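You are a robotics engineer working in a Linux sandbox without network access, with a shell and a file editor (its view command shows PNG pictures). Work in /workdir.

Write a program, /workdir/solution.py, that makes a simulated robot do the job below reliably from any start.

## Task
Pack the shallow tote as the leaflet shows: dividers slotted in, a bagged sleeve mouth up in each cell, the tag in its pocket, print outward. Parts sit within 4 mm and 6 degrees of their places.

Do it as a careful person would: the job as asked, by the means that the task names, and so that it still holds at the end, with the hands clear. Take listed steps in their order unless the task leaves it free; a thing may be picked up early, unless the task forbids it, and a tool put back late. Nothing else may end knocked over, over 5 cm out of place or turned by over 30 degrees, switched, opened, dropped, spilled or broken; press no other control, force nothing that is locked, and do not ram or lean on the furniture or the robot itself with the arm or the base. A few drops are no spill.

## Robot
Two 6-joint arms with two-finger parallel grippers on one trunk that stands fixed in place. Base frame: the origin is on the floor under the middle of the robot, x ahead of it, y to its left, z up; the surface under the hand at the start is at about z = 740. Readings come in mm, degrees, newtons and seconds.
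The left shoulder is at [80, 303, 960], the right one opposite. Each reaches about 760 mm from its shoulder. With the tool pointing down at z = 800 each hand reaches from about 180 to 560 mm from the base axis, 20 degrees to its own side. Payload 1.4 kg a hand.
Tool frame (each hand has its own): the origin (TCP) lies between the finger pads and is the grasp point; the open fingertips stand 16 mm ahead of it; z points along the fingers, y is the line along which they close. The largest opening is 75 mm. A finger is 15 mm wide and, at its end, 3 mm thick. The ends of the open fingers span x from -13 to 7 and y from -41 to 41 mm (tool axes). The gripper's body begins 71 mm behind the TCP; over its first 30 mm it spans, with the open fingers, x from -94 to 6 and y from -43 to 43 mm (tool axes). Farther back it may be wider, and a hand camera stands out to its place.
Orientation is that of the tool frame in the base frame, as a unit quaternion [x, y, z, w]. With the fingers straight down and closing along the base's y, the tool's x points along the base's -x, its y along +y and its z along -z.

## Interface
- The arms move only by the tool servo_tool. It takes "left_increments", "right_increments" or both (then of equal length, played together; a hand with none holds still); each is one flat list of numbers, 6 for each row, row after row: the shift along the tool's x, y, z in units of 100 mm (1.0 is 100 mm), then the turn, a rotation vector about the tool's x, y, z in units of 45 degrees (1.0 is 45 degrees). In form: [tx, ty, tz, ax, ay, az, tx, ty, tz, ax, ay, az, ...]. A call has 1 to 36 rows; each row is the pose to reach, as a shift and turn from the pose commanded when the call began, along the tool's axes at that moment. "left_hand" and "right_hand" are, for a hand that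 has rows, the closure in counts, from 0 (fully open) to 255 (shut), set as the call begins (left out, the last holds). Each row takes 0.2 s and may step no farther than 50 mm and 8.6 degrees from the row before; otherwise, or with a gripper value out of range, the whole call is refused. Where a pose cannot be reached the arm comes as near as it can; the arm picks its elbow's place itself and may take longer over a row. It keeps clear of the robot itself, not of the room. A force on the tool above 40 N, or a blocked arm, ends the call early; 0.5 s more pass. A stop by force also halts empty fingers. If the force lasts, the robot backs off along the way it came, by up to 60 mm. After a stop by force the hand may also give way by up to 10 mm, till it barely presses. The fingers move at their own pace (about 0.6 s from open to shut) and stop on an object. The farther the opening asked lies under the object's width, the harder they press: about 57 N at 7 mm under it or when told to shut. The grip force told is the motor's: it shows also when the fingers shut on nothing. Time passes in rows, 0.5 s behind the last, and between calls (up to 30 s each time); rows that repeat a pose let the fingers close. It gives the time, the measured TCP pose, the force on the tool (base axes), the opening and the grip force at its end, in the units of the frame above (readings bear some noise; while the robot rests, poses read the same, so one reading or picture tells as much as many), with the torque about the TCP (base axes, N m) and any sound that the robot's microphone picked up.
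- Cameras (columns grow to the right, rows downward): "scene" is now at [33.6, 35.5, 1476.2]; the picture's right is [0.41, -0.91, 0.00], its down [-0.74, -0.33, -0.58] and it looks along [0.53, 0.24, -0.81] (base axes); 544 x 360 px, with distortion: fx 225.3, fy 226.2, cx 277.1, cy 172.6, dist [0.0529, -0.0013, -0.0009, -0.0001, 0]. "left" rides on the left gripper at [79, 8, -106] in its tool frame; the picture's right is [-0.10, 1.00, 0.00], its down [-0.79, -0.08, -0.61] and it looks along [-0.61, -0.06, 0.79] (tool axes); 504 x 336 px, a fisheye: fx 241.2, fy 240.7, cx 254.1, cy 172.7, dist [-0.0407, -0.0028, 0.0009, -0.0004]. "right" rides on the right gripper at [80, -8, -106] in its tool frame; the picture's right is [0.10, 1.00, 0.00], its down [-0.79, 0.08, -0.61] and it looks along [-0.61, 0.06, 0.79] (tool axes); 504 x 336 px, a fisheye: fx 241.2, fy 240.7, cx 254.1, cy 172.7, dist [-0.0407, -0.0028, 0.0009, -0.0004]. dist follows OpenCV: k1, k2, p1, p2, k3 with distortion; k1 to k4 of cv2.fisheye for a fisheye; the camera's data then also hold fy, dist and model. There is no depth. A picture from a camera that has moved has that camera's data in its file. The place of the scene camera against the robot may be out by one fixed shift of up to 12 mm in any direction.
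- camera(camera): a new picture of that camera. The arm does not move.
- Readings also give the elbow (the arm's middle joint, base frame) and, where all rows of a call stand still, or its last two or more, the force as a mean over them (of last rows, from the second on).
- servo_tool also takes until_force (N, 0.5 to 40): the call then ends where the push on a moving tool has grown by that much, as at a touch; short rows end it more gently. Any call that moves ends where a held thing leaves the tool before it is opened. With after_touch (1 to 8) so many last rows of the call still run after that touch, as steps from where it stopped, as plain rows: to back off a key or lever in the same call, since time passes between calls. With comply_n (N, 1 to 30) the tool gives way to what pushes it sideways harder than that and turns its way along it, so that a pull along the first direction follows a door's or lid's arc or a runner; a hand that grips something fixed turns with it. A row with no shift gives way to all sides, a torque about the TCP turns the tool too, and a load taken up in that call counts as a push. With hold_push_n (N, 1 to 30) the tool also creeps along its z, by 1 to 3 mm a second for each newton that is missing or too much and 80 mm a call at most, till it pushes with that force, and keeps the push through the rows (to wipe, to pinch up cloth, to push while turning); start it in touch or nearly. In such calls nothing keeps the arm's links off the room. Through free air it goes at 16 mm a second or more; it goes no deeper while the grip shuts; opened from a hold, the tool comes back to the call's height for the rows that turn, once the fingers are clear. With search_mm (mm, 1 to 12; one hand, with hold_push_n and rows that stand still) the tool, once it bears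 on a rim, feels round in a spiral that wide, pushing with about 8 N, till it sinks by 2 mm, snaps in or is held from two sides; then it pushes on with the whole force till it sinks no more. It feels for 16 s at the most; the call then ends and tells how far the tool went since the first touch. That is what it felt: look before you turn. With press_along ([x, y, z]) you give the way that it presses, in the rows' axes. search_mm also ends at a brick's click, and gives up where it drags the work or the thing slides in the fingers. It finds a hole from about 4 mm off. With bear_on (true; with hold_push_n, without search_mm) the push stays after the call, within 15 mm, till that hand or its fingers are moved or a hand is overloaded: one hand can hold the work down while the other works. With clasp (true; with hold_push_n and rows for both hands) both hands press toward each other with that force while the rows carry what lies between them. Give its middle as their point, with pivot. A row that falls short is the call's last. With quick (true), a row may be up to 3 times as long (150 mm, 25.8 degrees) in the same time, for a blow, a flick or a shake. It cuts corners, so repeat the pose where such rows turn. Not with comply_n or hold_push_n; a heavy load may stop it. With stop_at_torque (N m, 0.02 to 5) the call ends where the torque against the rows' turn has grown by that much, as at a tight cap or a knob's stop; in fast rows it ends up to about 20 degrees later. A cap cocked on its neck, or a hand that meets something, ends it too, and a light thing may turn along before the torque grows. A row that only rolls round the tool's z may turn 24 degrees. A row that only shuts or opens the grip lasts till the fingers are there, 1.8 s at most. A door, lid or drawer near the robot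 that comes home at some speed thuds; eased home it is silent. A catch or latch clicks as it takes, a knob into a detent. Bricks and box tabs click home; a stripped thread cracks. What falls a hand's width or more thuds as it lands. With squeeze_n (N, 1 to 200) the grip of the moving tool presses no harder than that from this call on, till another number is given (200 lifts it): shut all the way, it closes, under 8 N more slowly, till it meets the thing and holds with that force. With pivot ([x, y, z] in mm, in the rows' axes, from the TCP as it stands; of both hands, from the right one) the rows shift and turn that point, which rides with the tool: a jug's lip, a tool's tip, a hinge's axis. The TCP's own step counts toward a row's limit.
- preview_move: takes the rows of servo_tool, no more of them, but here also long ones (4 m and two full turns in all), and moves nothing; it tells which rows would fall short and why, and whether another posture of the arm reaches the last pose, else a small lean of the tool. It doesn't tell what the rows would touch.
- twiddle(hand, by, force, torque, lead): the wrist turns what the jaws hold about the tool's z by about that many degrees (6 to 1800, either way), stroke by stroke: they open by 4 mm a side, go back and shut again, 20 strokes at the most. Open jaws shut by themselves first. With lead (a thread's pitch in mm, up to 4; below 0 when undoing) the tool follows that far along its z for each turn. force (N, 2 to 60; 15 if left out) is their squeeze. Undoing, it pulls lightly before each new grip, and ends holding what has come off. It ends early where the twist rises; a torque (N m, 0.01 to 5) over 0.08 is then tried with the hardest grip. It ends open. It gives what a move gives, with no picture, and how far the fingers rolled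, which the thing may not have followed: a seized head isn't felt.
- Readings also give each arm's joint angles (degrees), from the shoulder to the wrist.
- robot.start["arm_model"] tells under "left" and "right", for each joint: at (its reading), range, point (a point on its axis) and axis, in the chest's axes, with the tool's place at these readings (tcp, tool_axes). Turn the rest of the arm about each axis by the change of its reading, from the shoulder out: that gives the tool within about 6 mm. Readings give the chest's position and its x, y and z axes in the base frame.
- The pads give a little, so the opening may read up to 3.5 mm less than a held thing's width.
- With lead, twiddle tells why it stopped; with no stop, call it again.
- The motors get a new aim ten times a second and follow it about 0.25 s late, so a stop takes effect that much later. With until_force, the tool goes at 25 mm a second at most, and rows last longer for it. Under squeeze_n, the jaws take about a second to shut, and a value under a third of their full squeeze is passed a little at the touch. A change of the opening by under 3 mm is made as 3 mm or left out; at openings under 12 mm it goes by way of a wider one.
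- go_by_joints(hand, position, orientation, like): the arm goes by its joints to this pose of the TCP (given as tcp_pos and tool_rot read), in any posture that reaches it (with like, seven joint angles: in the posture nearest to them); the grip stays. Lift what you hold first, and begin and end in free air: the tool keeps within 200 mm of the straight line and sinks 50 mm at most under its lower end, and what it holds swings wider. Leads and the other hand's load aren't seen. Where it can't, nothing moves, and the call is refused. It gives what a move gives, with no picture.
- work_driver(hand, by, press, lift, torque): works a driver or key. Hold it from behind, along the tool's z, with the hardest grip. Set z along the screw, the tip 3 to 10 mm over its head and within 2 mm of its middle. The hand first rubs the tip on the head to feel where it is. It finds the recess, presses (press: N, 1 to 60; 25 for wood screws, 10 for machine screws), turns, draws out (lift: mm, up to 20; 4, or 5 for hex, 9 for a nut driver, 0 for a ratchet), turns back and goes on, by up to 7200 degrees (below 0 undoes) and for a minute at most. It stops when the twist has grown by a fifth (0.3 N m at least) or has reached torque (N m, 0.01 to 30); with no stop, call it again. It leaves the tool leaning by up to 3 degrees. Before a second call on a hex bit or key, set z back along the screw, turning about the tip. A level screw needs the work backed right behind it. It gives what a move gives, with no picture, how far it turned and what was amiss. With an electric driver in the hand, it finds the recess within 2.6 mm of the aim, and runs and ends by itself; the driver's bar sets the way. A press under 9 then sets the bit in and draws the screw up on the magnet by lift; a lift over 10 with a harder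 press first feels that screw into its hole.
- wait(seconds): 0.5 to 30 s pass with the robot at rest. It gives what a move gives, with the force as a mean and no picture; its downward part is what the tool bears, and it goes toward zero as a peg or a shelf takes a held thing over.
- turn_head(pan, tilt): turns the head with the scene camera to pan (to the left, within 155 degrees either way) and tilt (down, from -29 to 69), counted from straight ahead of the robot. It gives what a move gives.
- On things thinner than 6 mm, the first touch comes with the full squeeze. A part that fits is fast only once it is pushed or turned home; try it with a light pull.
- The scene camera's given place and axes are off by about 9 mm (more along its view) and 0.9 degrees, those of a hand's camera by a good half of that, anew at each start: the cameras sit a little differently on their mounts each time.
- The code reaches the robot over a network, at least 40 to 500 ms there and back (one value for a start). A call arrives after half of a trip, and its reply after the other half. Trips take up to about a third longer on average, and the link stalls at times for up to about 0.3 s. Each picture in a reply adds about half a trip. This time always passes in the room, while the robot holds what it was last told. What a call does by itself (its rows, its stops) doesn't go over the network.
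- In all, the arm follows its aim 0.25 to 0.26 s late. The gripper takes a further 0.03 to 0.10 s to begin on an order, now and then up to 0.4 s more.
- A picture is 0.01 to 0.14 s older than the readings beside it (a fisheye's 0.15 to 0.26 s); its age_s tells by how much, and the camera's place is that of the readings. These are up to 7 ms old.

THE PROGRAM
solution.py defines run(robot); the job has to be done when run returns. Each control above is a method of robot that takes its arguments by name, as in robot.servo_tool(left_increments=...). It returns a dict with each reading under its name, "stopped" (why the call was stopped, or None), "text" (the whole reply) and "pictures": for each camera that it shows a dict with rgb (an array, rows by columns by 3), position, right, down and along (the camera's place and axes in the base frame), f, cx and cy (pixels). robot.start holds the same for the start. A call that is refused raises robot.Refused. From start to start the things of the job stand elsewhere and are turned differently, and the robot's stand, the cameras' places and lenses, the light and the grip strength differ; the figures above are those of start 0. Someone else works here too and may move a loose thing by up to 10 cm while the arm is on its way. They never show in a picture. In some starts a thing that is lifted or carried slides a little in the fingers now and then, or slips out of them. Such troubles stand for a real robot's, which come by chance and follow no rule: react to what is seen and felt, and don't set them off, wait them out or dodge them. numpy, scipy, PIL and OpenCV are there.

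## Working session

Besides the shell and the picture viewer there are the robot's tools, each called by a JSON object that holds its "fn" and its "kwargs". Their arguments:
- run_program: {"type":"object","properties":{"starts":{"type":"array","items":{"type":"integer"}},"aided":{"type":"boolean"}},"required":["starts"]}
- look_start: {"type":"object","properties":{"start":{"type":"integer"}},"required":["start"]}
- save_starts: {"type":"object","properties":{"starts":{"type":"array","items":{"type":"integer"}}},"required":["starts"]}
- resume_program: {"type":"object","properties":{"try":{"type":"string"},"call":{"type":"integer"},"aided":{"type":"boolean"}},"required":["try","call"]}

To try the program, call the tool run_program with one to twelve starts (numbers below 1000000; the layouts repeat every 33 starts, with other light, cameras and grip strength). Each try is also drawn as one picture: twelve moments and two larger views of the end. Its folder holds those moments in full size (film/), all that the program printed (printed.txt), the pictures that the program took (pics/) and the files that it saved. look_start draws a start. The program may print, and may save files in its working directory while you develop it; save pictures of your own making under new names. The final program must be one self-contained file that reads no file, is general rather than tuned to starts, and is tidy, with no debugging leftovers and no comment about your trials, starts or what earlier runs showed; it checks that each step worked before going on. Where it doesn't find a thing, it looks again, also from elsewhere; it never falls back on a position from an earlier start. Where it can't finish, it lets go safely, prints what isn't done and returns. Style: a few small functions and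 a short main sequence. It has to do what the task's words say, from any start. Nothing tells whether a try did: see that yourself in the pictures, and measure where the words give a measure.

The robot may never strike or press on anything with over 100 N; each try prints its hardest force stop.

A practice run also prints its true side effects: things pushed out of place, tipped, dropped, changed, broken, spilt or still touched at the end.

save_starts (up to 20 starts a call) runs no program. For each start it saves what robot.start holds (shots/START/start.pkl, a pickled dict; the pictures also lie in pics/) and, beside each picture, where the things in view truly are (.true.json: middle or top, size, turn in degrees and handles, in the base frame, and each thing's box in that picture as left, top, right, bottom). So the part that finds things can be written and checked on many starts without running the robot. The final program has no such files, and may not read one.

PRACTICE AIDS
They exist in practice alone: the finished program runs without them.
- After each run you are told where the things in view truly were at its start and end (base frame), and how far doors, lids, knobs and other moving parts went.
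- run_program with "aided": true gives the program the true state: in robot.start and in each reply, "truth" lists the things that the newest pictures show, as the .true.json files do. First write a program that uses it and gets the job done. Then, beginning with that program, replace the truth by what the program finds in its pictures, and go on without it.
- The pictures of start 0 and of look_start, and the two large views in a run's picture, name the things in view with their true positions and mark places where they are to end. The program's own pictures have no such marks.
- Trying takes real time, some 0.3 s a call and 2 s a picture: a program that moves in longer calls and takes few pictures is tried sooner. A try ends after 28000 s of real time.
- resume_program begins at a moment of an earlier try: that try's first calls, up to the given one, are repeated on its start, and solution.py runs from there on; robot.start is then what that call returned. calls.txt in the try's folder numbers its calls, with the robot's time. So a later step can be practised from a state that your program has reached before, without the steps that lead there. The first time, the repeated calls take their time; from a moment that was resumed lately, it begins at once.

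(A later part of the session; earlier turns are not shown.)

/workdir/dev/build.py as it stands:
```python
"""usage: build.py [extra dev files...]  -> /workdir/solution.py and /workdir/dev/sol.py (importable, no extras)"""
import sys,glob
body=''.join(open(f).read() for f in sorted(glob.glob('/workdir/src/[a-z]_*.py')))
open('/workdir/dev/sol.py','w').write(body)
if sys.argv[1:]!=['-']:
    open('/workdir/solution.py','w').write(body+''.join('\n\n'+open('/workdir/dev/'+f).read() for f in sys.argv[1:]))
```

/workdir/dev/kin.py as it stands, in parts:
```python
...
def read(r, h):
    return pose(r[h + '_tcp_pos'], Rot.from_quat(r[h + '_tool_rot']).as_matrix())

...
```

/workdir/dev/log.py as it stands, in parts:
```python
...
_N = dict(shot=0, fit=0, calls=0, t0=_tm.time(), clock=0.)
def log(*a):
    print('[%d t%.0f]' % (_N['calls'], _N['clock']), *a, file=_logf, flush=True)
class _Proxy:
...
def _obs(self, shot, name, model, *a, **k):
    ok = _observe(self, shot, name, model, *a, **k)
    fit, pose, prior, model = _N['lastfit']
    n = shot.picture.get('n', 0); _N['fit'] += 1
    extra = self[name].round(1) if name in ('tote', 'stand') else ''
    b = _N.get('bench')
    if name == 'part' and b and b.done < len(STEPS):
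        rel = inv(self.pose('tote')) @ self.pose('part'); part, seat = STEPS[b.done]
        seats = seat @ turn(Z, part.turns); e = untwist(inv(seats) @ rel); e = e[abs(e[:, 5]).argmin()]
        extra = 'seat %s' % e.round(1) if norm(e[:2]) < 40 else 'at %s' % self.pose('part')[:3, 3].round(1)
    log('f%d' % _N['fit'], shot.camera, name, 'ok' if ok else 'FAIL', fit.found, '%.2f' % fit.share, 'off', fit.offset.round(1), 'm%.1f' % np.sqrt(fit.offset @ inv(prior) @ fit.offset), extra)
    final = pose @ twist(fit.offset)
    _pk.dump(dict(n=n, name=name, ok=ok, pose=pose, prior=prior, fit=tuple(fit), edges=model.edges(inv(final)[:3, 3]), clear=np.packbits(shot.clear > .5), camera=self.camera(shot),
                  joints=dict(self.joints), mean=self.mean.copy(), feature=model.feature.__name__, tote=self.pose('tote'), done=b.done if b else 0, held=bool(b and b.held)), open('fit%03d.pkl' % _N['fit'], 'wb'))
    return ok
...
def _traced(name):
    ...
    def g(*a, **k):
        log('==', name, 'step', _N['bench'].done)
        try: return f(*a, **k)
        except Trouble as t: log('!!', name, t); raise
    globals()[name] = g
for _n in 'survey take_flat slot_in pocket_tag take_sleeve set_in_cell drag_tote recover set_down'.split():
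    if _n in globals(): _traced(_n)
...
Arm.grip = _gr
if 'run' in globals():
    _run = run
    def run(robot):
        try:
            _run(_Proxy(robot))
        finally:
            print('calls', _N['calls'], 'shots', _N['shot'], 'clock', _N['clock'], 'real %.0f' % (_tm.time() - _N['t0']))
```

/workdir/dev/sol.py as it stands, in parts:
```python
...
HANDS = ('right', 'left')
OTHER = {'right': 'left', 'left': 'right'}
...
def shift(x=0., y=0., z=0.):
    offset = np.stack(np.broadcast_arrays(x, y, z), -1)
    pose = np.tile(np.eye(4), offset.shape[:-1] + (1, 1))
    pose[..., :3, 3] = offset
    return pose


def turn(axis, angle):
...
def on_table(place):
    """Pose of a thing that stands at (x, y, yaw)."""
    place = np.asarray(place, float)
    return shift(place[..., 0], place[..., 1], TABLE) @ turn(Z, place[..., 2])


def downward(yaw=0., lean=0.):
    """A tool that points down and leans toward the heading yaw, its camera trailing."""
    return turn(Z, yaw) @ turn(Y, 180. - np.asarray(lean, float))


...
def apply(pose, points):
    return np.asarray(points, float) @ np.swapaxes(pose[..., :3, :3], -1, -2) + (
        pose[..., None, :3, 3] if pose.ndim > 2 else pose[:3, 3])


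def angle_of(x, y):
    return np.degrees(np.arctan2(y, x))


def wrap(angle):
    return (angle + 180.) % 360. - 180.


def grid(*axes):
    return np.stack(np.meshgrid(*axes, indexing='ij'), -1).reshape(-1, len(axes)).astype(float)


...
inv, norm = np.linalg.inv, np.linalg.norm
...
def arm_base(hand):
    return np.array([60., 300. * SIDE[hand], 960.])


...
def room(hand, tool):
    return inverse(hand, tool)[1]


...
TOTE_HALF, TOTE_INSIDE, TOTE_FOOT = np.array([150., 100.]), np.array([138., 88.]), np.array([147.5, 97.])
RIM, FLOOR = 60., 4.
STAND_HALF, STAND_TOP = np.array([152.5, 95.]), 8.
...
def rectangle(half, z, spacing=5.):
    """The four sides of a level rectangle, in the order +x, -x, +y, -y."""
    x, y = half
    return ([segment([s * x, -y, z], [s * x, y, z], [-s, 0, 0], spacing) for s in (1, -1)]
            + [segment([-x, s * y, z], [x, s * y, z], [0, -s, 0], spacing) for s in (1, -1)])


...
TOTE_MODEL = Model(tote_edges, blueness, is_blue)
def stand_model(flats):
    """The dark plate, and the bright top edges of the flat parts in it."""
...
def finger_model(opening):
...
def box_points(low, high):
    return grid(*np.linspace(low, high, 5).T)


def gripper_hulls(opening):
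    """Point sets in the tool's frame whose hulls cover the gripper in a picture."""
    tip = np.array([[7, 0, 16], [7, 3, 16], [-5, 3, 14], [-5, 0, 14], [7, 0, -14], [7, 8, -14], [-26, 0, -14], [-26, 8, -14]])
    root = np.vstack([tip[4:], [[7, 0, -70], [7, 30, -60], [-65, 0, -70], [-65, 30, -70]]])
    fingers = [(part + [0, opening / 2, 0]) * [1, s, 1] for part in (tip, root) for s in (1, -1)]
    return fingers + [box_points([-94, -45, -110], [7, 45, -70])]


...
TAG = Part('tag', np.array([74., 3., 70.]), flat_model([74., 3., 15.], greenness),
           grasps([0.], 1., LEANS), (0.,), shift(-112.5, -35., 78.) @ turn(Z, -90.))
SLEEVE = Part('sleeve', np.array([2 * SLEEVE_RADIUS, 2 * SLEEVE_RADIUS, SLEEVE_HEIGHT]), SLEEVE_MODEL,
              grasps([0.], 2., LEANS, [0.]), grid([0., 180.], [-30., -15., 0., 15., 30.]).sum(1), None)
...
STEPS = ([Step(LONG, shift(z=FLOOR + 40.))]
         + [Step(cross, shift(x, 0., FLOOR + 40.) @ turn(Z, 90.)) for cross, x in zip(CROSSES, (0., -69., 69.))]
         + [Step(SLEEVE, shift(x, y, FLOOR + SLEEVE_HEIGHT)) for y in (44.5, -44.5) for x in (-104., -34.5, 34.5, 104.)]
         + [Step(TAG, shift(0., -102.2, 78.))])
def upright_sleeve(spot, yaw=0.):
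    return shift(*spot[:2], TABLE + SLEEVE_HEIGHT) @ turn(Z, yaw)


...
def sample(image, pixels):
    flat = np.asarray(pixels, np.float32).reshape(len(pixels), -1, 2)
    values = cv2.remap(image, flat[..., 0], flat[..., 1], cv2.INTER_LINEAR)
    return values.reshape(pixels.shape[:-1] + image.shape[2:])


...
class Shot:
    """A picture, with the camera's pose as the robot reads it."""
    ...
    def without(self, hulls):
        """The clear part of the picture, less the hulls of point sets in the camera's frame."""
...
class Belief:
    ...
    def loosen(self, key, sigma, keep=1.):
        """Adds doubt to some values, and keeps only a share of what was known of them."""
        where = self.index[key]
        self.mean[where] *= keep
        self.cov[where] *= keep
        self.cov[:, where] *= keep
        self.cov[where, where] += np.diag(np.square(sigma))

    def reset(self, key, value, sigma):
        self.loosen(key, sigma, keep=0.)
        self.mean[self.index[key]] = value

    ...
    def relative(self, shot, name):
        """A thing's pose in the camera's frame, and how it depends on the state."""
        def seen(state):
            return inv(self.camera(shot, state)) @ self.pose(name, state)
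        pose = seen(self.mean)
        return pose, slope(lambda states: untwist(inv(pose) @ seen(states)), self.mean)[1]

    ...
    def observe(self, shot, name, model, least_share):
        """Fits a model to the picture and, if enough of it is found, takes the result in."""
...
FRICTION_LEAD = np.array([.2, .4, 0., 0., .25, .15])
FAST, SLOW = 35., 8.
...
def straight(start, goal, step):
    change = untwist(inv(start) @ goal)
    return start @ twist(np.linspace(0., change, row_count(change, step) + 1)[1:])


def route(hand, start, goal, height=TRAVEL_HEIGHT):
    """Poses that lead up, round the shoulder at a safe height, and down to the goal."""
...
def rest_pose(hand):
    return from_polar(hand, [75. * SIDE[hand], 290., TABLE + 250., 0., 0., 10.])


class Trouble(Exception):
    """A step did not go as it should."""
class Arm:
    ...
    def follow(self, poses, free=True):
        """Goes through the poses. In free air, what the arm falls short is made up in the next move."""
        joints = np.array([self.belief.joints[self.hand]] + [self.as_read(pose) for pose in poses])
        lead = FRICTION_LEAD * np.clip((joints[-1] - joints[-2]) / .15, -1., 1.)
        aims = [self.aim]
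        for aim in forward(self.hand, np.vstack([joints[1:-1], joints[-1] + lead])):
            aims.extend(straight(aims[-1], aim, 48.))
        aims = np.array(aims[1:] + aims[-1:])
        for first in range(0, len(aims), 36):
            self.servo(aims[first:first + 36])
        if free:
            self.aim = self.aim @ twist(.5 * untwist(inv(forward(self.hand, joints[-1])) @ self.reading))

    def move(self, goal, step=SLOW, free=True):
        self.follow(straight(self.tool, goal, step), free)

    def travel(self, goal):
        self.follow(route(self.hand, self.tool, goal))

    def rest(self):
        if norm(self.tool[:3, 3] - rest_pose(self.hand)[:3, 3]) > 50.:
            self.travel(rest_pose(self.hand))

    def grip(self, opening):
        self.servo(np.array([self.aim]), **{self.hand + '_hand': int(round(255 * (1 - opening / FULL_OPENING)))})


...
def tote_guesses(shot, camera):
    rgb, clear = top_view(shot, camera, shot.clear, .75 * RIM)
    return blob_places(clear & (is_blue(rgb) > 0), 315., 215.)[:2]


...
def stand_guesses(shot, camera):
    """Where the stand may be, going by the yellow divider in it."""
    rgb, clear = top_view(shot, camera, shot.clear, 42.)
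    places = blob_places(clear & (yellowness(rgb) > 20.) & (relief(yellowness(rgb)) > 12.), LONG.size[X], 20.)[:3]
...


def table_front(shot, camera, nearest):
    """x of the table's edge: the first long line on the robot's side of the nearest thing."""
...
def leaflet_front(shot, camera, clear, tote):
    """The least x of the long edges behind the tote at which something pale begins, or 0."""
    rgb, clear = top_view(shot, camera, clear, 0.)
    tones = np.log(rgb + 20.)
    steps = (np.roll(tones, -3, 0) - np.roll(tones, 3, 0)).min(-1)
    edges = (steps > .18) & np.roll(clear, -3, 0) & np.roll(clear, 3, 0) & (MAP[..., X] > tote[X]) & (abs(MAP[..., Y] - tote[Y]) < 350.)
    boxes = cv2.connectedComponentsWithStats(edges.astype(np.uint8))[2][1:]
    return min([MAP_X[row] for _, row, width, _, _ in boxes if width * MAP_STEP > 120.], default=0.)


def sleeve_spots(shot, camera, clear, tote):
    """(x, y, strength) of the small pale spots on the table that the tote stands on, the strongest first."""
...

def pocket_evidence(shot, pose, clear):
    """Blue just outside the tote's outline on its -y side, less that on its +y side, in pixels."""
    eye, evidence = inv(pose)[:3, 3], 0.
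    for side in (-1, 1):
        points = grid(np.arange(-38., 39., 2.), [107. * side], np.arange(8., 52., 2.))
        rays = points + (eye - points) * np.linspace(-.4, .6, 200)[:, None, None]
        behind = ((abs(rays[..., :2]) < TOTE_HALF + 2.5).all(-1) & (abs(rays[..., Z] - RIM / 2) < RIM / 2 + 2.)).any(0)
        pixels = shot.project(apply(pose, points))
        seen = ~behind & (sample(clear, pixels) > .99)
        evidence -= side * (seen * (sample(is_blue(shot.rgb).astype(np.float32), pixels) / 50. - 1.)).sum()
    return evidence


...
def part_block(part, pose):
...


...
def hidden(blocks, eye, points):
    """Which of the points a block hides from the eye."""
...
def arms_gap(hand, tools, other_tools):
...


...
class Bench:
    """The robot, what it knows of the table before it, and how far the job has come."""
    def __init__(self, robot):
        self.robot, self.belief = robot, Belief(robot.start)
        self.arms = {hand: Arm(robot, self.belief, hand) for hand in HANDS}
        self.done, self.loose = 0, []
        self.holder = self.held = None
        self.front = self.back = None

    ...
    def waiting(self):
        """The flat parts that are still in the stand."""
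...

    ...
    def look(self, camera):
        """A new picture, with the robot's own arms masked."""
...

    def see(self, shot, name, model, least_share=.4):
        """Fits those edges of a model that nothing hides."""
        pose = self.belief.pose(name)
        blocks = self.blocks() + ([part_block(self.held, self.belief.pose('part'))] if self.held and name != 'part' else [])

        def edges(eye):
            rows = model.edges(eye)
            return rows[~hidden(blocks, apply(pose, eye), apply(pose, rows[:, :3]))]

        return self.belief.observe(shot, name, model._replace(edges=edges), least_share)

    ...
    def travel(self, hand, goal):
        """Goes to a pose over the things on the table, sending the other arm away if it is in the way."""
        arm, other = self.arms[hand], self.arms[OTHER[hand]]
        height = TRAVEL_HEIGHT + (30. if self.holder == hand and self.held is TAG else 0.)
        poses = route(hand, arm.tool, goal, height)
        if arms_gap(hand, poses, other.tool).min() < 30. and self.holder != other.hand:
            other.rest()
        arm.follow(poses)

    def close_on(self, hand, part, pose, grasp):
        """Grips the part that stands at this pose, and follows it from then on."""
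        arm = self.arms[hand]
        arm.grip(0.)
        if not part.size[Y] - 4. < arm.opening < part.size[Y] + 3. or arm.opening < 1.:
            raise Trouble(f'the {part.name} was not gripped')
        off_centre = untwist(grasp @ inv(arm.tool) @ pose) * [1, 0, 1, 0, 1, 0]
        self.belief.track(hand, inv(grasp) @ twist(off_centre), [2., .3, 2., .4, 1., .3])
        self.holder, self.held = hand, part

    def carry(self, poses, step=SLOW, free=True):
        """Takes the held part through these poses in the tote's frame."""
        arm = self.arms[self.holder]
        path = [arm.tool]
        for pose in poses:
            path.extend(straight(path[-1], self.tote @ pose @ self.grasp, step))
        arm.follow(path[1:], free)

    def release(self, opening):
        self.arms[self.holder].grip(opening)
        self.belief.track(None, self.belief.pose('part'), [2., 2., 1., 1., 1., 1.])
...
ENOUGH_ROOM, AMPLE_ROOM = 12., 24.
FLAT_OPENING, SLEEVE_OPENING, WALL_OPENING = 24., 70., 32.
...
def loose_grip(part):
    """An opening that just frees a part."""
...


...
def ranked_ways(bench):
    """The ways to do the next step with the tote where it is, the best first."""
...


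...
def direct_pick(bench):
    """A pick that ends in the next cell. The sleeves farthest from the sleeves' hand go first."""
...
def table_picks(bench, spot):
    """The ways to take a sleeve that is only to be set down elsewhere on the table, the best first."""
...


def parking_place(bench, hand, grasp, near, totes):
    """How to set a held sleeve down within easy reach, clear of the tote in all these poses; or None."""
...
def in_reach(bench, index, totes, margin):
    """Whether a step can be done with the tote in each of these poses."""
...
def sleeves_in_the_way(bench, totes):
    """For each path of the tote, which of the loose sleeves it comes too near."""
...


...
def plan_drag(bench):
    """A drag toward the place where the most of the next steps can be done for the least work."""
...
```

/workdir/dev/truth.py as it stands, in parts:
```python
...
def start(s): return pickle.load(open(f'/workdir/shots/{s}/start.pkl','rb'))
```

```bash
cd /workdir && cat > src/g_survey.py <<'E'


# ---------------------------------------------------------------- looking round

HEAD_POSES = ((8., 56.), (24., 52.), (-10., 52.))


def calibrate(bench):
    """Finds how each hand's camera sits, from the fingers in its picture."""
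    for hand, arm in bench.arms.items():
        bench.belief.observe(Shot(hand, bench.robot.start['pictures'][hand]), hand, finger_model(arm.opening), .3)


def look_across(bench, hand, pose, keep_clear_of=()):
    """Takes a hand's camera to where it sees a frame's origin from near by and about along its y. Tells if it could."""
    heading, angle, distance = grid(np.arange(0., 360., 10.), [30., 40., 50.], [300., 360., 420., 480.]).T
    sight = downward(heading, angle)[:, :3, Z]
    eyes = pose[:3, 3] - distance[:, None] * sight
    tools = shift(*eyes.T) @ downward(heading, angle - 18.) @ shift(*-bench.belief.mount[hand][:3, 3])
    others = np.array([bench.arms[OTHER[hand]].tool, *keep_clear_of])
    usable = (room(hand, tools) > 15.) & (norm(eyes[:, :2], axis=1) > 200.) & (eyes[:, X] > 100.)
    usable &= arms_gap(hand, tools[:, None], others).min(1) > 25.
    for index in np.argsort(-(abs(sight @ pose[:3, Y]) + .2) / distance):
        if usable[index] and arms_gap(hand, route(hand, bench.arms[hand].tool, tools[index]), others[0]).min() > 15.:
            bench.travel(hand, tools[index])
            return True
    return False


def best_guess(bench, shot, name, guesses):
    """Takes the guess at a thing's place from which the most of its outline is found. Tells if it held."""
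    def found(guess):
        trial = copy.deepcopy(bench.belief)
        trial.reset(name, guess, [12., 12., 3.])
        fit = trial.fit(shot, name, bench.model(name))
        return fit.found * fit.share

    if len(guesses):
        before = copy.deepcopy(bench.belief)
        bench.belief.reset(name, max(guesses, key=found), [12., 12., 3.])
        if bench.belief.observe(shot, name, bench.model(name), .4):
            return True
        bench.belief.mean, bench.belief.cov = before.mean, before.cov
    return False


def find_tote(bench, shot):
    """Finds the tote afresh. Of its two turns, the one nearer to its last is taken."""
    guesses = tote_guesses(shot, bench.belief.camera(shot))
    return best_guess(bench, shot, 'tote', [guess + [0., 0., 180. * (abs(wrap(guess[2] - bench.belief['tote'][2])) > 90.)] for guess in guesses])


def find_stand(bench, shot):
    """Finds the stand by the yellow divider or, once that is out, round its last place."""
    if bench.done == 0 and not bench.held:
        return best_guess(bench, shot, 'stand', stand_guesses(shot, bench.belief.camera(shot)))
    steps, last = np.arange(-105., 106., 30.), bench.belief['stand']
    return best_guess(bench, shot, 'stand', [last]) or best_guess(bench, shot, 'stand', last + grid(steps, steps, [-10., 0., 10.]))


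def find_pocket(bench, overview):
    """Turns the tote's frame so that the pocket is toward -y, looking from the sides until that is plain."""
    evidence = pocket_evidence(overview, bench.belief.relative(overview, 'tote')[0])
    for hand in ('left', 'right'):
        if (hand == 'left' or abs(evidence) < 300.) and look_across(bench, hand, bench.tote):
            shot = bench.look(hand)
            if bench.see(shot, 'tote'):
                evidence += pocket_evidence(shot, bench.belief.relative(shot, 'tote')[0])
            bench.arms[hand].rest()
    if evidence < 0:
        bench.belief.mean[bench.belief.index['tote']] += [0., 0., 180.]


def open_table(bench, shot):
    """The clear part of a picture, less the tote and the stand."""
    stand = apply(bench.belief.pose('stand'), box_points([*-STAND_HALF - 5., 0.], [*STAND_HALF + 5., 48.]))
    tote = apply(bench.tote, box_points([*-TOTE_HALF, 0.], [*TOTE_HALF, RIM]))
    return shot.without([apply(inv(bench.belief.camera(shot)), points) for points in (stand, tote)])


def outline(half, count=2):
    """Points round a level rectangle."""
    steps = np.linspace(-1., 1., count)
    return np.vstack([grid(steps, [-1., 1.], [0.]), grid([-1., 1.], steps, [0.])]) * [*half, 0.]


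def find_bounds(bench, shot):
    """Finds between which x the tote may stand."""
    camera, tote = bench.belief.camera(shot), apply(bench.tote, outline(TOTE_HALF))[:, X]
    bench.front = table_front(shot, camera, min(*tote, *apply(bench.belief.pose('stand'), outline(STAND_HALF))[:, X]))
    bench.back = max(*tote, leaflet_front(shot, camera, open_table(bench, shot), bench.belief['tote']) - 25.)


def find_sleeves(bench, shot):
    """Lists the likeliest spots of the sleeves that are still on the table."""
    spots = [spot for spot in sleeve_spots(shot, bench.belief.camera(shot), open_table(bench, shot), bench.belief['tote'])
             if spot[X] > bench.front and min(norm(spot[:2] - arm_base(hand)[:2]) for hand in HANDS) < 710.]
    spots.sort(key=lambda spot: -spot[2] / (1. + sum(norm(spot[:2] - missed) < 25. for missed in bench.missed)))
    count = sum(step.part is SLEEVE for step in STEPS[bench.done:]) - (bench.held is SLEEVE)
    bench.loose = [spot[:2] for spot in spots[:count]]


def survey(bench):
    """Finds the things on the table with the head's camera, turning it if they are not found."""
    for hand in HANDS:
        bench.travel(hand, rest_pose(hand))
    for pan, tilt in HEAD_POSES:
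        bench.robot.turn_head(pan=pan, tilt=tilt)
        shot = bench.look('scene')
        if find_tote(bench, shot) and find_stand(bench, shot):
            if bench.front is None:
                find_pocket(bench, shot)
                find_bounds(bench, shot)
            return find_sleeves(bench, shot)
    raise Trouble('the tote and the stand were not both found')
E
cat > src/i_job.py <<'E'


# ---------------------------------------------------------------- watching a part

SLIDE = np.array([1.5, .1, 1.5, .1, 1., .1])


def watch(bench, cameras):
    """Sees the tote and then the part, with each of these cameras. Tells which of them saw the part."""
    shots = [bench.look(camera) for camera in cameras]
    bench.find(shots[0], 'tote')
    for shot in shots[1:]:
        bench.see(shot, 'tote')
    for doubt in (SLIDE, 5. * SLIDE):
        bench.belief.loosen('part', doubt)
        seen = [bench.see(shot, 'part') for shot in shots[::-1]]
        if any(seen[:-1] or seen):
            return True
    return False


def misplacement(bench, pose):
    """How far the two ends of the part lie from where they would in this pose, along its axes."""
    ends = np.outer([-.5, .5], STEPS[bench.done].part.size * [1., 0., 0.])
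    return abs(apply(inv(bench.tote @ pose) @ bench.belief.pose('part'), ends) - ends).max(0)


def settle(bench, pose, tolerance):
    """Corrects the held part's place until the hand's own camera sees it at this pose in the tote."""
    for _ in range(3):
        bench.find(bench.look(bench.holder), 'tote')
        if (misplacement(bench, pose) < tolerance).all():
            break
        bench.carry([pose])


# ---------------------------------------------------------------- the dividers and the tag

def take_flat(bench, hand, part, grasp):
    arm = bench.arms[hand]
    arm.grip(FLAT_OPENING)
    bench.travel(hand, shift(z=45.) @ bench.belief.pose('stand') @ part.clip @ grasp)
    bench.find(bench.look(hand), 'stand')
    standing = bench.belief.pose('stand') @ part.clip
    arm.move([shift(z=28.) @ standing @ grasp, standing @ grasp])
    bench.close_on(hand, part, standing, grasp)
    arm.rise(40.)


def slot_in(bench, seat):
    """Sets one end of the divider against its wall, lowers the other end and slides the divider home."""
    length, _, height = bench.held.size
    end = np.sign(bench.grasp[X, 3])
    corner = shift(end * length / 2, 0., -height)

    def entering(along, above_floor, rise):
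        return seat @ corner @ shift(end * along, 0., above_floor) @ turn(Y, end * np.degrees(rise / length)) @ inv(corner)

    above_rim, below_rim = RIM - FLOOR + 5., RIM - FLOOR - 5.
    bench.carry([entering(-6., above_rim, 16.)])
    settle(bench, entering(-6., above_rim, 16.), [2.5, 2., 3.])
    bench.carry([entering(-6., below_rim, 16.), entering(4., below_rim, 16.), entering(4., below_rim, 0.)], 4., free=False)
    settle(bench, entering(0., below_rim, 0.), [10., 1.6, 10.])
    bench.carry([entering(1., below_rim - 12., 0.), entering(0., -4., 0.)], 5., free=False)


def slide_into_pocket(bench, seat):
    """Sets the tag's foot against the tote's rim and slides it down the wall."""
    bench.carry([shift(0., -6., RIM - 3.) @ seat])
    settle(bench, shift(0., -6., RIM - 3.) @ seat, [1.5, 2., 3.])
    bench.carry([shift(0., -6., RIM - 12.) @ seat, shift(0., 2.5, RIM - 12.) @ seat, shift(0., 2., RIM - 24.) @ seat], 4., free=False)
    bench.carry([shift(z=-3.) @ seat], 5., free=False)


def insert_flat(bench, seat):
    """Puts the held divider or tag in its seat, with the other cameras looking on, and lets go of it there."""
    hand, part, over_seat = bench.holder, bench.held, shift(z=RIM + 16.) @ seat
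    bench.travel(hand, bench.tote @ over_seat @ bench.grasp)
    bench.find(bench.look(hand), 'tote')
    helped = look_across(bench, OTHER[hand], bench.tote @ shift(z=15.) @ seat, [bench.tote @ seat @ bench.grasp])
    cameras = [hand, 'scene'] + [OTHER[hand]] * helped
    for _ in range(4):
        watch(bench, cameras)
        (slide_into_pocket if part is TAG else slot_in)(bench, seat)
        watch(bench, cameras)
        if (misplacement(bench, seat) < [8., 4.5, 8.]).all():
            return bench.release(55.)
        bench.carry([shift(z=30.) @ inv(bench.tote) @ bench.belief.pose('part'), over_seat], free=False)
    raise Trouble(f'the {part.name} does not go into its seat')


def place_flat(bench):
    if not bench.held:
        way = ranked_ways(bench)[0]
        take_flat(bench, way.hand, STEPS[bench.done].part, way.grasp)
    insert_flat(bench, ranked_ways(bench)[0].seat)


# ---------------------------------------------------------------- the sleeves

def take_sleeve(bench, pick):
    arm, standing = bench.arms[pick.hand], upright_sleeve(pick.spot, pick.yaw)
    arm.grip(SLEEVE_OPENING)
    bench.travel(pick.hand, shift(z=60.) @ standing @ pick.grasp)
    bench.loose = [spot for spot in bench.loose if spot is not pick.spot]
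    bench.track(SLEEVE, None, standing, [8., 8., 1.5, .5, .5, .01])
    for height in (22., 0.):
        if not bench.see(bench.look(pick.hand), 'part'):
            bench.missed.append(pick.spot)
            raise Trouble('a sleeve is not where it was')
        standing = shift(*bench.belief.pose('part')[:3, 3]) @ turn(Z, pick.yaw)
        arm.move([shift(z=height) @ standing @ pick.grasp])
    if norm((arm.tool - standing @ pick.grasp)[:3, 3]) > 2.5:
        arm.move([standing @ pick.grasp])
    bench.close_on(pick.hand, SLEEVE, standing, pick.grasp)


def park_sleeve(bench, spots, totes):
    """Moves one of these sleeves to a free place within easy reach."""
    for spot in spots:
        for pick in table_picks(bench, spot):
            place = parking_place(bench, pick.hand, pick.grasp, spot, totes)
            if place:
                take_sleeve(bench, pick)
                return set_down(bench, place)
    raise Trouble('no sleeve can be moved to a better place')


def set_down(bench, place):
    hand, standing = bench.holder, upright_sleeve(place.spot, place.yaw) @ bench.grasp
    bench.travel(hand, shift(z=30.) @ standing)
    bench.arms[hand].move([shift(z=4.) @ standing, shift(z=-4.) @ standing], free=False)
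    bench.release(45.)
    bench.loose.append(place.spot)


def set_in_cell(bench, seat):
    """Stands the held sleeve in the middle of its cell, and takes it again for as long as it is seen off the middle."""
    hand, grasp = bench.holder, bench.grasp
    bench.travel(hand, bench.tote @ shift(z=RIM + 8.) @ seat @ grasp)
    watch(bench, [hand])
    bench.carry([shift(z=RIM - 8.) @ seat, shift(z=4.) @ seat])
    for retakes in range(3, -1, -1):
        settle(bench, shift(z=4.) @ seat, [1.1, 1.1, 4.])
        bench.carry([shift(z=-3.) @ seat], 3., free=False)
        bench.release(55.)
        bench.track(SLEEVE, 'tote', seat, [3., 3., .5, .2, .2, .01])
        shot = bench.look(hand)
        bench.find(shot, 'tote')
        if not bench.see(shot, 'part'):
            raise Trouble('a sleeve does not stand in its cell')
        if norm(misplacement(bench, seat)[:2]) < 2.3 or not retakes:
            return
        bench.arms[hand].move([bench.belief.pose('part') @ grasp])
        bench.close_on(hand, SLEEVE, bench.belief.pose('part'), grasp)
        bench.carry([shift(z=6.) @ inv(bench.tote) @ bench.belief.pose('part'), shift(z=4.) @ seat])


def place_sleeve(bench):
    if not bench.held:
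        if not direct_pick(bench):
            park_sleeve(bench, bench.loose, bench.tote[None])
        take_sleeve(bench, direct_pick(bench))
    set_in_cell(bench, ranked_ways(bench)[0].seat)


# ---------------------------------------------------------------- the tote

def drag_tote(bench, drag):
    arm = bench.arms[drag.hand]
    arm.grip(WALL_OPENING)
    bench.travel(drag.hand, shift(z=50.) @ bench.tote @ drag.grip)
    bench.find(bench.look(drag.hand), 'tote')
    arm.move([shift(z=30.) @ bench.tote @ drag.grip, bench.tote @ drag.grip])
    arm.grip(0.)
    if not 7. < arm.opening < 16.:
        raise Trouble("the tote's rim was not gripped")
    arm.follow(drag.totes[1:] @ drag.grip, free=False)
    tote = arm.tool @ inv(drag.grip)
    bench.belief.reset('tote', [*tote[:2, 3], angle_of(*tote[:2, X])], [4., 4., 2.])
    arm.grip(WALL_OPENING)
    arm.rise(50.)
    bench.find(bench.look(drag.hand), 'tote')


def bring_within_reach(bench):
    """Drags the tote, after clearing its way, until the next step can be done."""
    for _ in range(10):
        if in_reach(bench, bench.done, bench.tote[None], ENOUGH_ROOM)[0]:
            return
        drag = plan_drag(bench)
        in_the_way = [spot for spot, hit in zip(bench.loose, sleeves_in_the_way(bench, drag.totes)) if hit]
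        if in_the_way:
            park_sleeve(bench, in_the_way, drag.totes)
        else:
            drag_tote(bench, drag)
    raise Trouble('the tote cannot be brought within reach')


# ---------------------------------------------------------------- the job

def recover(bench):
    """Frees the hands that hold nothing, raises them and looks at the table afresh."""
    if bench.holder and bench.arms[bench.holder].opening < bench.held.size[Y] / 2:
        bench.holder = bench.held = None
    for hand, arm in bench.arms.items():
        if hand != bench.holder and arm.opening < 20.:
            arm.grip(FLAT_OPENING)
    survey(bench)


def do_step(bench):
    for attempt in range(5):
        try:
            if attempt or bench.done == 0:
                recover(bench)
            bring_within_reach(bench)
            return (place_sleeve if STEPS[bench.done].part is SLEEVE else place_flat)(bench)
        except Trouble as trouble:
            reason = trouble
    raise reason


def run(robot):
    bench = Bench(robot)
    calibrate(bench)
    try:
        while bench.done < len(STEPS):
            do_step(bench)
            bench.done += 1
    except Trouble as trouble:
        print(f'Not done: {trouble}.')
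    for arm in bench.arms.values():
        arm.rest()
E
python - <<'E'
def sub(f,*pairs):
    p='/workdir/src/'+f; s=open(p).read()
    for a,b in zip(pairs[::2],pairs[1::2]):
        assert a in s,(f,a); s=s.replace(a,b)
    open(p,'w').write(s)
open('/workdir/dev/ed.py','w').write('''def sub(f,*pairs):
    p=f if f.startswith('/') else '/workdir/src/'+f; s=open(p).read()
    for a,b in zip(pairs[::2],pairs[1::2]):
        assert a in s,(f,a); s=s.replace(a,b)
    open(p,'w').write(s)
def between(f,a,b,new):
    p=f if f.startswith('/') else '/workdir/src/'+f; s=open(p).read(); i=s.index(a); j=s.index(b,i+1) if b else len(s)
    open(p,'w').write(s[:i]+new+s[j:])
''')
import sys; sys.path.insert(0,'/workdir/dev'); from ed import *
sub('e_find.py',"(np.roll(tones, -3, 0) - np.roll(tones, 3, 0))","(np.roll(tones, -4, 0) - np.roll(tones, 4, 0))","(steps > .18) & np.roll(clear, -3, 0) & np.roll(clear, 3, 0)","(steps > .15) & np.roll(clear, -4, 0) & np.roll(clear, 4, 0)",
  "def pocket_evidence(shot, pose, clear):","def pocket_evidence(shot, pose):","~behind & (sample(clear, pixels)","~behind & (sample(shot.clear, pixels)")
between('d_arm.py',"    def move(self","    def travel",'''    def move(self, goals, step=SLOW, free=True):
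        """Goes in straight lines from goal to goal."""
        poses = [self.tool]
        for goal in goals:
            poses.extend(straight(poses[-1], goal, step))
        self.follow(poses[1:], free)

    def rise(self, height):
        self.move([shift(z=height) @ self.tool], free=False)

''')
between('d_arm.py',"    def travel(self","    def grip",'''    def rest(self):
        self.follow(route(self.hand, self.tool, rest_pose(self.hand)))

''')
sub('d_arm.py',"lead = FRICTION_LEAD * np.clip((joints[-1] - joints[-2]) / .15, -1., 1.)","leads = FRICTION_LEAD * np.clip(np.diff(joints, axis=0) / .15, -1., 1.)","np.vstack([joints[1:-1], joints[-1] + lead])","joints[1:] + leads")
sub('f_bench.py',"self.done, self.loose = 0, []","self.done, self.loose, self.missed = 0, [], []","self.holder = self.held = None\n        self.front","self.holder = self.held = self.tracked = None\n        self.front")
between('f_bench.py',"    def see(","    def travel",'''    def model(self, name):
        return {'tote': TOTE_MODEL, 'stand': stand_model(self.waiting()), 'part': self.tracked and self.tracked.model}[name]

    def track(self, part, anchor, pose, sigma):
        self.tracked = part
        self.belief.track(anchor, pose, sigma)

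    def see(self, shot, name):
        """Fits those edges of a thing that nothing hides. Tells if it was found."""
        pose, model = self.belief.pose(name), self.model(name)
        blocks = self.blocks() + ([part_block(self.held, self.belief.pose('part'))] if self.held and name != 'part' else [])

        def edges(eye):
            rows = model.edges(eye)
            return rows[~hidden(blocks, apply(pose, eye), apply(pose, rows[:, :3]))]

        return self.belief.observe(shot, name, model._replace(edges=edges), .5 if name == 'tote' else .3)

    def find(self, shot, name):
        """Sees the tote or the stand about where it was."""
        for doubt in (.3, 8.):
            self.belief.loosen(name, [doubt, doubt, doubt / 3])
            if self.see(shot, name):
                return
        raise Trouble(f'the {name} is not where it was')

''')
sub('f_bench.py',"self.belief.track(hand, inv(grasp)","self.track(part, hand, inv(grasp)","poses, other.tool).min() < 30.","poses, other.tool).min() < 15.")
between('f_bench.py',"    def carry(",None,'''    def carry(self, poses, step=SLOW, free=True):
        """Takes the held part through these poses in the tote's frame."""
        self.arms[self.holder].move(self.tote @ np.array(poses) @ self.grasp, step, free)

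    def release(self, rise):
        arm = self.arms[self.holder]
        arm.grip(loose_grip(self.held))
        self.holder = self.held = None
        arm.rise(rise)
''')
between('/workdir/dev/log.py',"    log('f%d' % _N['fit']","    final = pose",'''    tr = _N.get('last') or []
    if name == 'part' and b and tr:
        P = self.pose('part') @ shift(z=-b.tracked.size[Z] / 2); c = P[:3, 3]
        t = min(tr, key=lambda t: norm(t['centre'] - c) + 1e3 * (b.tracked.name.split()[0] not in t['name']))
        to = [q for q in tr if 'blue tote' in q['name']]
        d = c - t['centre']
        if to and not isinstance(extra, str): pass
        if to and extra.startswith('seat'):
            d = d - ((self.pose('tote') @ shift(0, -4, 30))[:3, 3] - to[0]['centre']); d = P[:3, :3].T @ d
        extra += ' err %s tilt %s/%.0f' % (d.round(0), t['tilt'], np.degrees(np.arccos(min(1, P[2, 2]))))
    log('f%d' % _N['fit'], shot.camera[0], name, 'ok' if ok else 'FAIL', fit.found, '%.2f' % fit.share, fit.offset.round(1), 'm%.1f' % np.sqrt(fit.offset @ inv(prior) @ fit.offset), extra)
''')
sub('/workdir/dev/log.py',"'survey take_flat slot_in pocket_tag take_sleeve set_in_cell drag_tote recover set_down'","'take_flat insert_flat slot_in slide_into_pocket take_sleeve set_in_cell drag_tote recover set_down plan_drag'",
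"except Trouble as t: log('!!', name, t); raise","except Trouble as t:\n            log('!!', name, t); print('t%.0f' % _N['clock'], 'step', _N['bench'].done, name, t); raise",
"            _run(_Proxy(robot))\n","            _p = _Proxy(robot); _run(_p); _score(_p)\n",
"if 'run' in globals():",'''def _score(robot):
    if robot.truth is None: return
    tr = robot.camera(camera='scene')['truth']; g = lambda n: [t for t in tr if n in t['name']]
    to = g('blue tote')
    if not to: return
    T = on_table([*to[0]['centre'][:2], to[0]['yaw']]) @ shift(0, 4.); out = []
    for part, seat in STEPS:
        c = (T @ seat @ shift(z=-part.size[Z] / 2)); ts = g(part.name)
        t = min(ts, key=lambda t: norm(t['centre'] - c[:3, 3])) if ts else None
        out.append('%.1f%s' % (norm(t['centre'] - c[:3, 3]), '/%d' % t['tilt'] if t['tilt'] else '') if t else '?')
    print('errors', ' '.join(out))
_pe = pocket_evidence
def pocket_evidence(shot, pose):
    e = _pe(shot, pose); log('pocket', shot.camera, round(float(e))); return e
if 'run' in globals():''')
E
python dev/build.py log.py && python -m pyflakes dev/sol.py 2>/dev/null; python -c "
import sys; sys.path.insert(0,'dev'); import sol"
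```

```text
(no output)
```

{"fn": "run_program", "kwargs": {"starts": [0,2,9,14], "aided": true}}

```text
start 0: the program ran to its end; ended at 418 s after 272 calls; force stops 0; side effects: none; picture: runs/010_start0/film.png
truly, at the start (base frame, mm): shallow blue tote middle [538.0, 149.0, 770.0], turned 170.0 degrees; long divider middle [503.0, -108.0, 768.0], turned 8.0 degrees; cross divider middle [559.0, -148.0, 768.0], turned 8.0 degrees; cross divider middle [565.0, -196.0, 768.0], turned 8.0 degrees; cross divider middle [572.0, -243.0, 768.0], turned 8.0 degrees; green tote tag middle [403.0, -229.0, 783.0], turned -82.0 degrees; small bagged sleeve middle [574.0, 343.0, 755.0], turned 9.0 degrees; small bagged sleeve middle [411.0, 347.0, 755.0], turned 87.0 degrees; small bagged sleeve middle [525.0, 475.0, 755.0], turned -41.0 degrees; small bagged sleeve middle [335.0, 460.0, 755.0], turned 125.0 degrees; small bagged sleeve middle [419.0, 482.0, 755.0], turned 146.0 degrees; small bagged sleeve middle [649.0, 459.0, 755.0], turned 60.0 degrees; small bagged sleeve middle [530.0, 586.0, 755.0], turned 17.0 degrees; small bagged sleeve middle [322.0, 224.0, 755.0], turned -52.0 degrees; divider stand middle [510.0, -179.0, 753.0], turned -82.0 degrees
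truly, at the end (base frame, mm): shallow blue tote middle [471.0, 112.0, 770.0], turned 155.0 degrees; long divider middle [470.0, 108.0, 764.0], turned -25.0 degrees; cross divider middle [470.0, 108.0, 764.0], turned 65.0 degrees; cross divider middle [532.0, 79.0, 764.0], turned 65.0 degrees; cross divider middle [407.0, 137.0, 764.0], turned 65.0 degrees; green tote tag middle [403.0, -230.0, 783.0], turned -82.0 degrees; small bagged sleeve middle [483.0, 53.0, 759.0], turned -34.0 degrees; small bagged sleeve middle [394.0, 198.0, 759.0], turned 51.0 degrees; small bagged sleeve middle [420.0, 83.0, 759.0], turned -96.0 degrees; small bagged sleeve middle [335.0, 460.0, 755.0], turned 125.0 degrees; small bagged sleeve middle [350.0, 100.0, 759.0], turned 78.0 degrees; small bagged sleeve middle [649.0, 459.0, 755.0], turned 60.0 degrees; small bagged sleeve middle [547.0, 25.0, 759.0], turned -53.0 degrees; small bagged sleeve middle [330.0, 300.0, 755.0], turned -7.0 degrees; yellow grease tin middle [415.0, -745.0, 755.0], turned -100.0 degrees; blue bearing box middle [370.0, -840.0, 751.0], turned -84.0 degrees
t49 step 0 drag_tote the tote's rim was not gripped
t349 step 7 set_in_cell the sleeve was not gripped
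t363 step 7 take_sleeve a sleeve is not where it was
t382 step 7 set_in_cell the left arm stopped: stopped in row 11 (left hand): the held thing left the tool; the commanded pose is now the measured one
t399 step 7 take_sleeve a sleeve is not where it was
t413 step 7 take_sleeve a sleeve is not where it was
Not done: a sleeve is not where it was.
errors 0.8 0.8 0.3 0.6 2.4 1.3 0.9 13.5 87.2 88.9 71.8 5.3 444.7
calls 272 shots 93 clock 417.9 real 289

start 2: the program ran to its end; ended at 508 s after 353 calls; force stops 0; side effects: none; picture: runs/010_start2/film.png
truly, at the start (base frame, mm): shallow blue tote middle [509.0, 57.0, 770.0], turned -13.0 degrees; long divider middle [521.0, -133.0, 768.0], turned -6.0 degrees; cross divider middle [566.0, -186.0, 768.0], turned -6.0 degrees; cross divider middle [561.0, -234.0, 768.0], turned -6.0 degrees; cross divider middle [556.0, -281.0, 768.0], turned -6.0 degrees; green tote tag middle [396.0, -228.0, 783.0], turned -96.0 degrees; small bagged sleeve middle [425.0, 351.0, 755.0], turned -158.0 degrees; small bagged sleeve middle [614.0, 304.0, 755.0], turned -88.0 degrees; small bagged sleeve middle [442.0, 435.0, 755.0], turned 99.0 degrees; small bagged sleeve middle [488.0, 267.0, 755.0], turned 11.0 degrees; small bagged sleeve middle [476.0, 533.0, 755.0], turned 82.0 degrees; small bagged sleeve middle [668.0, 523.0, 755.0], turned 151.0 degrees; small bagged sleeve middle [702.0, 246.0, 755.0], turned 19.0 degrees; small bagged sleeve middle [566.0, 408.0, 755.0], turned -136.0 degrees; divider stand middle [511.0, -204.0, 753.0], turned -96.0 degrees
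truly, at the end (base frame, mm): shallow blue tote middle [459.0, 104.0, 770.0], turned -80.0 degrees; long divider middle [463.0, 105.0, 764.0], turned -80.0 degrees; cross divider middle [463.0, 105.0, 764.0], turned 10.0 degrees; cross divider middle [475.0, 37.0, 764.0], turned 10.0 degrees; cross divider middle [450.0, 172.0, 764.0], turned 10.0 degrees; green tote tag middle [396.0, -228.0, 783.0], turned -96.0 degrees; small bagged sleeve middle [514.0, 78.0, 759.0], turned 138.0 degrees; small bagged sleeve middle [438.0, -7.0, 759.0], turned 178.0 degrees; small bagged sleeve middle [524.0, 9.0, 759.0], turned 19.0 degrees; small bagged sleeve middle [403.0, 197.0, 759.0], turned -9.0 degrees; small bagged sleeve middle [414.0, 130.0, 759.0], turned -42.0 degrees; small bagged sleeve middle [503.0, 145.0, 759.0], turned 71.0 degrees; small bagged sleeve middle [489.0, 213.0, 759.0], turned -30.0 degrees; small bagged sleeve middle [427.0, 62.0, 759.0], turned 115.0 degrees
t388 step 10 take_sleeve a sleeve is not where it was
t483 step 12 plan_drag the tote cannot be brought within reach
t492 step 12 plan_drag the tote cannot be brought within reach
t496 step 12 plan_drag the tote cannot be brought within reach
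t500 step 12 plan_drag the tote cannot be brought within reach
t505 step 12 plan_drag the tote cannot be brought within reach
Not done: the tote cannot be brought within reach.
errors 0.3 0.3 1.2 0.3 1.9 2.6 1.3 1.3 3.1 1.3 2.1 1.8 316.7
calls 353 shots 121 clock 508.1 real 361

start 9: the program ran to its end; ended at 521 s after 298 calls; force stops 0; side effects: none; picture: runs/010_start9/film.png
truly, at the start (base frame, mm): shallow blue tote middle [411.0, -116.0, 770.0], turned -93.0 degrees; long divider middle [413.0, -316.0, 768.0], turned 2.0 degrees; cross divider middle [465.0, -362.0, 768.0], turned 2.0 degrees; cross divider middle [466.0, -410.0, 768.0], turned 2.0 degrees; cross divider middle [468.0, -458.0, 768.0], turned 2.0 degrees; green tote tag middle [302.0, -427.0, 783.0], turned -88.0 degrees; small bagged sleeve middle [446.0, 437.0, 755.0], turned 46.0 degrees; small bagged sleeve middle [232.0, 15.0, 755.0], turned 171.0 degrees; small bagged sleeve middle [275.0, 240.0, 755.0], turned 71.0 degrees; small bagged sleeve middle [366.0, 123.0, 755.0], turned -157.0 degrees; small bagged sleeve middle [357.0, 279.0, 755.0], turned 127.0 degrees; small bagged sleeve middle [469.0, 276.0, 755.0], turned 176.0 degrees; small bagged sleeve middle [540.0, 89.0, 755.0], turned 72.0 degrees; small bagged sleeve middle [258.0, 93.0, 755.0], turned -69.0 degrees; divider stand middle [413.0, -388.0, 753.0], turned -88.0 degrees
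truly, at the end (base frame, mm): shallow blue tote middle [358.0, -55.0, 770.0], turned -136.0 degrees; long divider middle [361.0, -58.0, 764.0], turned 44.0 degrees; cross divider middle [361.0, -57.0, 764.0], turned -46.0 degrees; cross divider middle [311.0, -106.0, 764.0], turned -46.0 degrees; cross divider middle [410.0, -10.0, 764.0], turned -46.0 degrees; green tote tag middle [302.0, -427.0, 783.0], turned -88.0 degrees; small bagged sleeve middle [356.0, -2.0, 759.0], turned 74.0 degrees; small bagged sleeve middle [406.0, 46.0, 759.0], turned -70.0 degrees; small bagged sleeve middle [275.0, 240.0, 755.0], turned 71.0 degrees; small bagged sleeve middle [318.0, -161.0, 759.0], turned 82.0 degrees; small bagged sleeve middle [367.0, -115.0, 759.0], turned 21.0 degrees; small bagged sleeve middle [306.0, -49.0, 759.0], turned -140.0 degrees; small bagged sleeve middle [255.0, -97.0, 759.0], turned -49.0 degrees; small bagged sleeve middle [262.0, 79.0, 755.0], turned -70.0 degrees; divider stand middle [413.0, -388.0, 753.0], turned -88.0 degrees
t418 step 10 take_sleeve the sleeve was not gripped
t442 step 10 take_sleeve the sleeve was not gripped
t465 step 10 take_sleeve the sleeve was not gripped
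t490 step 10 take_sleeve the sleeve was not gripped
t514 step 10 take_sleeve the sleeve was not gripped
Not done: the sleeve was not gripped.
errors 0.3 0.9 0.4 0.2 87.8 69.7 1.2 1.6 1.4 1.3 1.3 1.1 442.8
calls 298 shots 102 clock 520.8 real 353

start 14: the program ran to its end; ended at 638 s after 415 calls; force stops 0; side effects: none; picture: runs/010_start14/film.png
truly, at the start (base frame, mm): shallow blue tote middle [535.0, -31.0, 770.0], turned 88.0 degrees; long divider middle [487.0, -279.0, 768.0], turned 21.0 degrees; cross divider middle [551.0, -306.0, 768.0], turned 21.0 degrees; cross divider middle [568.0, -351.0, 768.0], turned 21.0 degrees; cross divider middle [585.0, -396.0, 768.0], turned 21.0 degrees; green tote tag middle [418.0, -420.0, 783.0], turned -69.0 degrees; small bagged sleeve middle [366.0, 129.0, 755.0], turned 83.0 degrees; small bagged sleeve middle [440.0, 281.0, 755.0], turned 17.0 degrees; small bagged sleeve middle [634.0, 306.0, 755.0], turned 41.0 degrees; small bagged sleeve middle [353.0, -47.0, 755.0], turned -73.0 degrees; small bagged sleeve middle [685.0, 395.0, 755.0], turned -109.0 degrees; small bagged sleeve middle [526.0, 302.0, 755.0], turned -123.0 degrees; small bagged sleeve middle [399.0, 461.0, 755.0], turned -143.0 degrees; small bagged sleeve middle [449.0, 190.0, 755.0], turned 115.0 degrees; divider stand middle [511.0, -348.0, 753.0], turned -69.0 degrees
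truly, at the end (base frame, mm): shallow blue tote middle [458.0, 99.0, 770.0], turned 22.0 degrees; long divider middle [457.0, 102.0, 764.0], turned 21.0 degrees; cross divider middle [456.0, 102.0, 764.0], turned -69.0 degrees; cross divider middle [392.0, 76.0, 764.0], turned -69.0 degrees; cross divider middle [521.0, 127.0, 764.0], turned -69.0 degrees; green tote tag middle [495.0, 8.0, 785.0], turned 22.0 degrees; small bagged sleeve middle [443.0, 49.0, 759.0], turned 118.0 degrees; small bagged sleeve middle [473.0, 155.0, 759.0], turned 54.0 degrees; small bagged sleeve middle [568.0, 99.0, 759.0], turned 46.0 degrees; small bagged sleeve middle [410.0, 131.0, 759.0], turned 23.0 degrees; small bagged sleeve middle [506.0, 73.0, 759.0], turned -109.0 degrees; small bagged sleeve middle [344.0, 107.0, 759.0], turned -88.0 degrees; small bagged sleeve middle [538.0, 181.0, 759.0], turned -138.0 degrees; small bagged sleeve middle [378.0, 24.0, 759.0], turned 135.0 degrees; yellow grease tin middle [415.0, -845.0, 755.0], turned -100.0 degrees
t228 step 4 take_sleeve a sleeve is not where it was
t476 step 10 set_in_cell the left arm stopped: stopped in row 4 (left hand): the held thing left the tool; the commanded pose is now the measured one
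errors 0.9 0.9 1.0 1.6 2.1 2.2 2.2 2.6 2.0 1.9 1.6 2.1 2.0
calls 415 shots 151 clock 637.3 real 469
```

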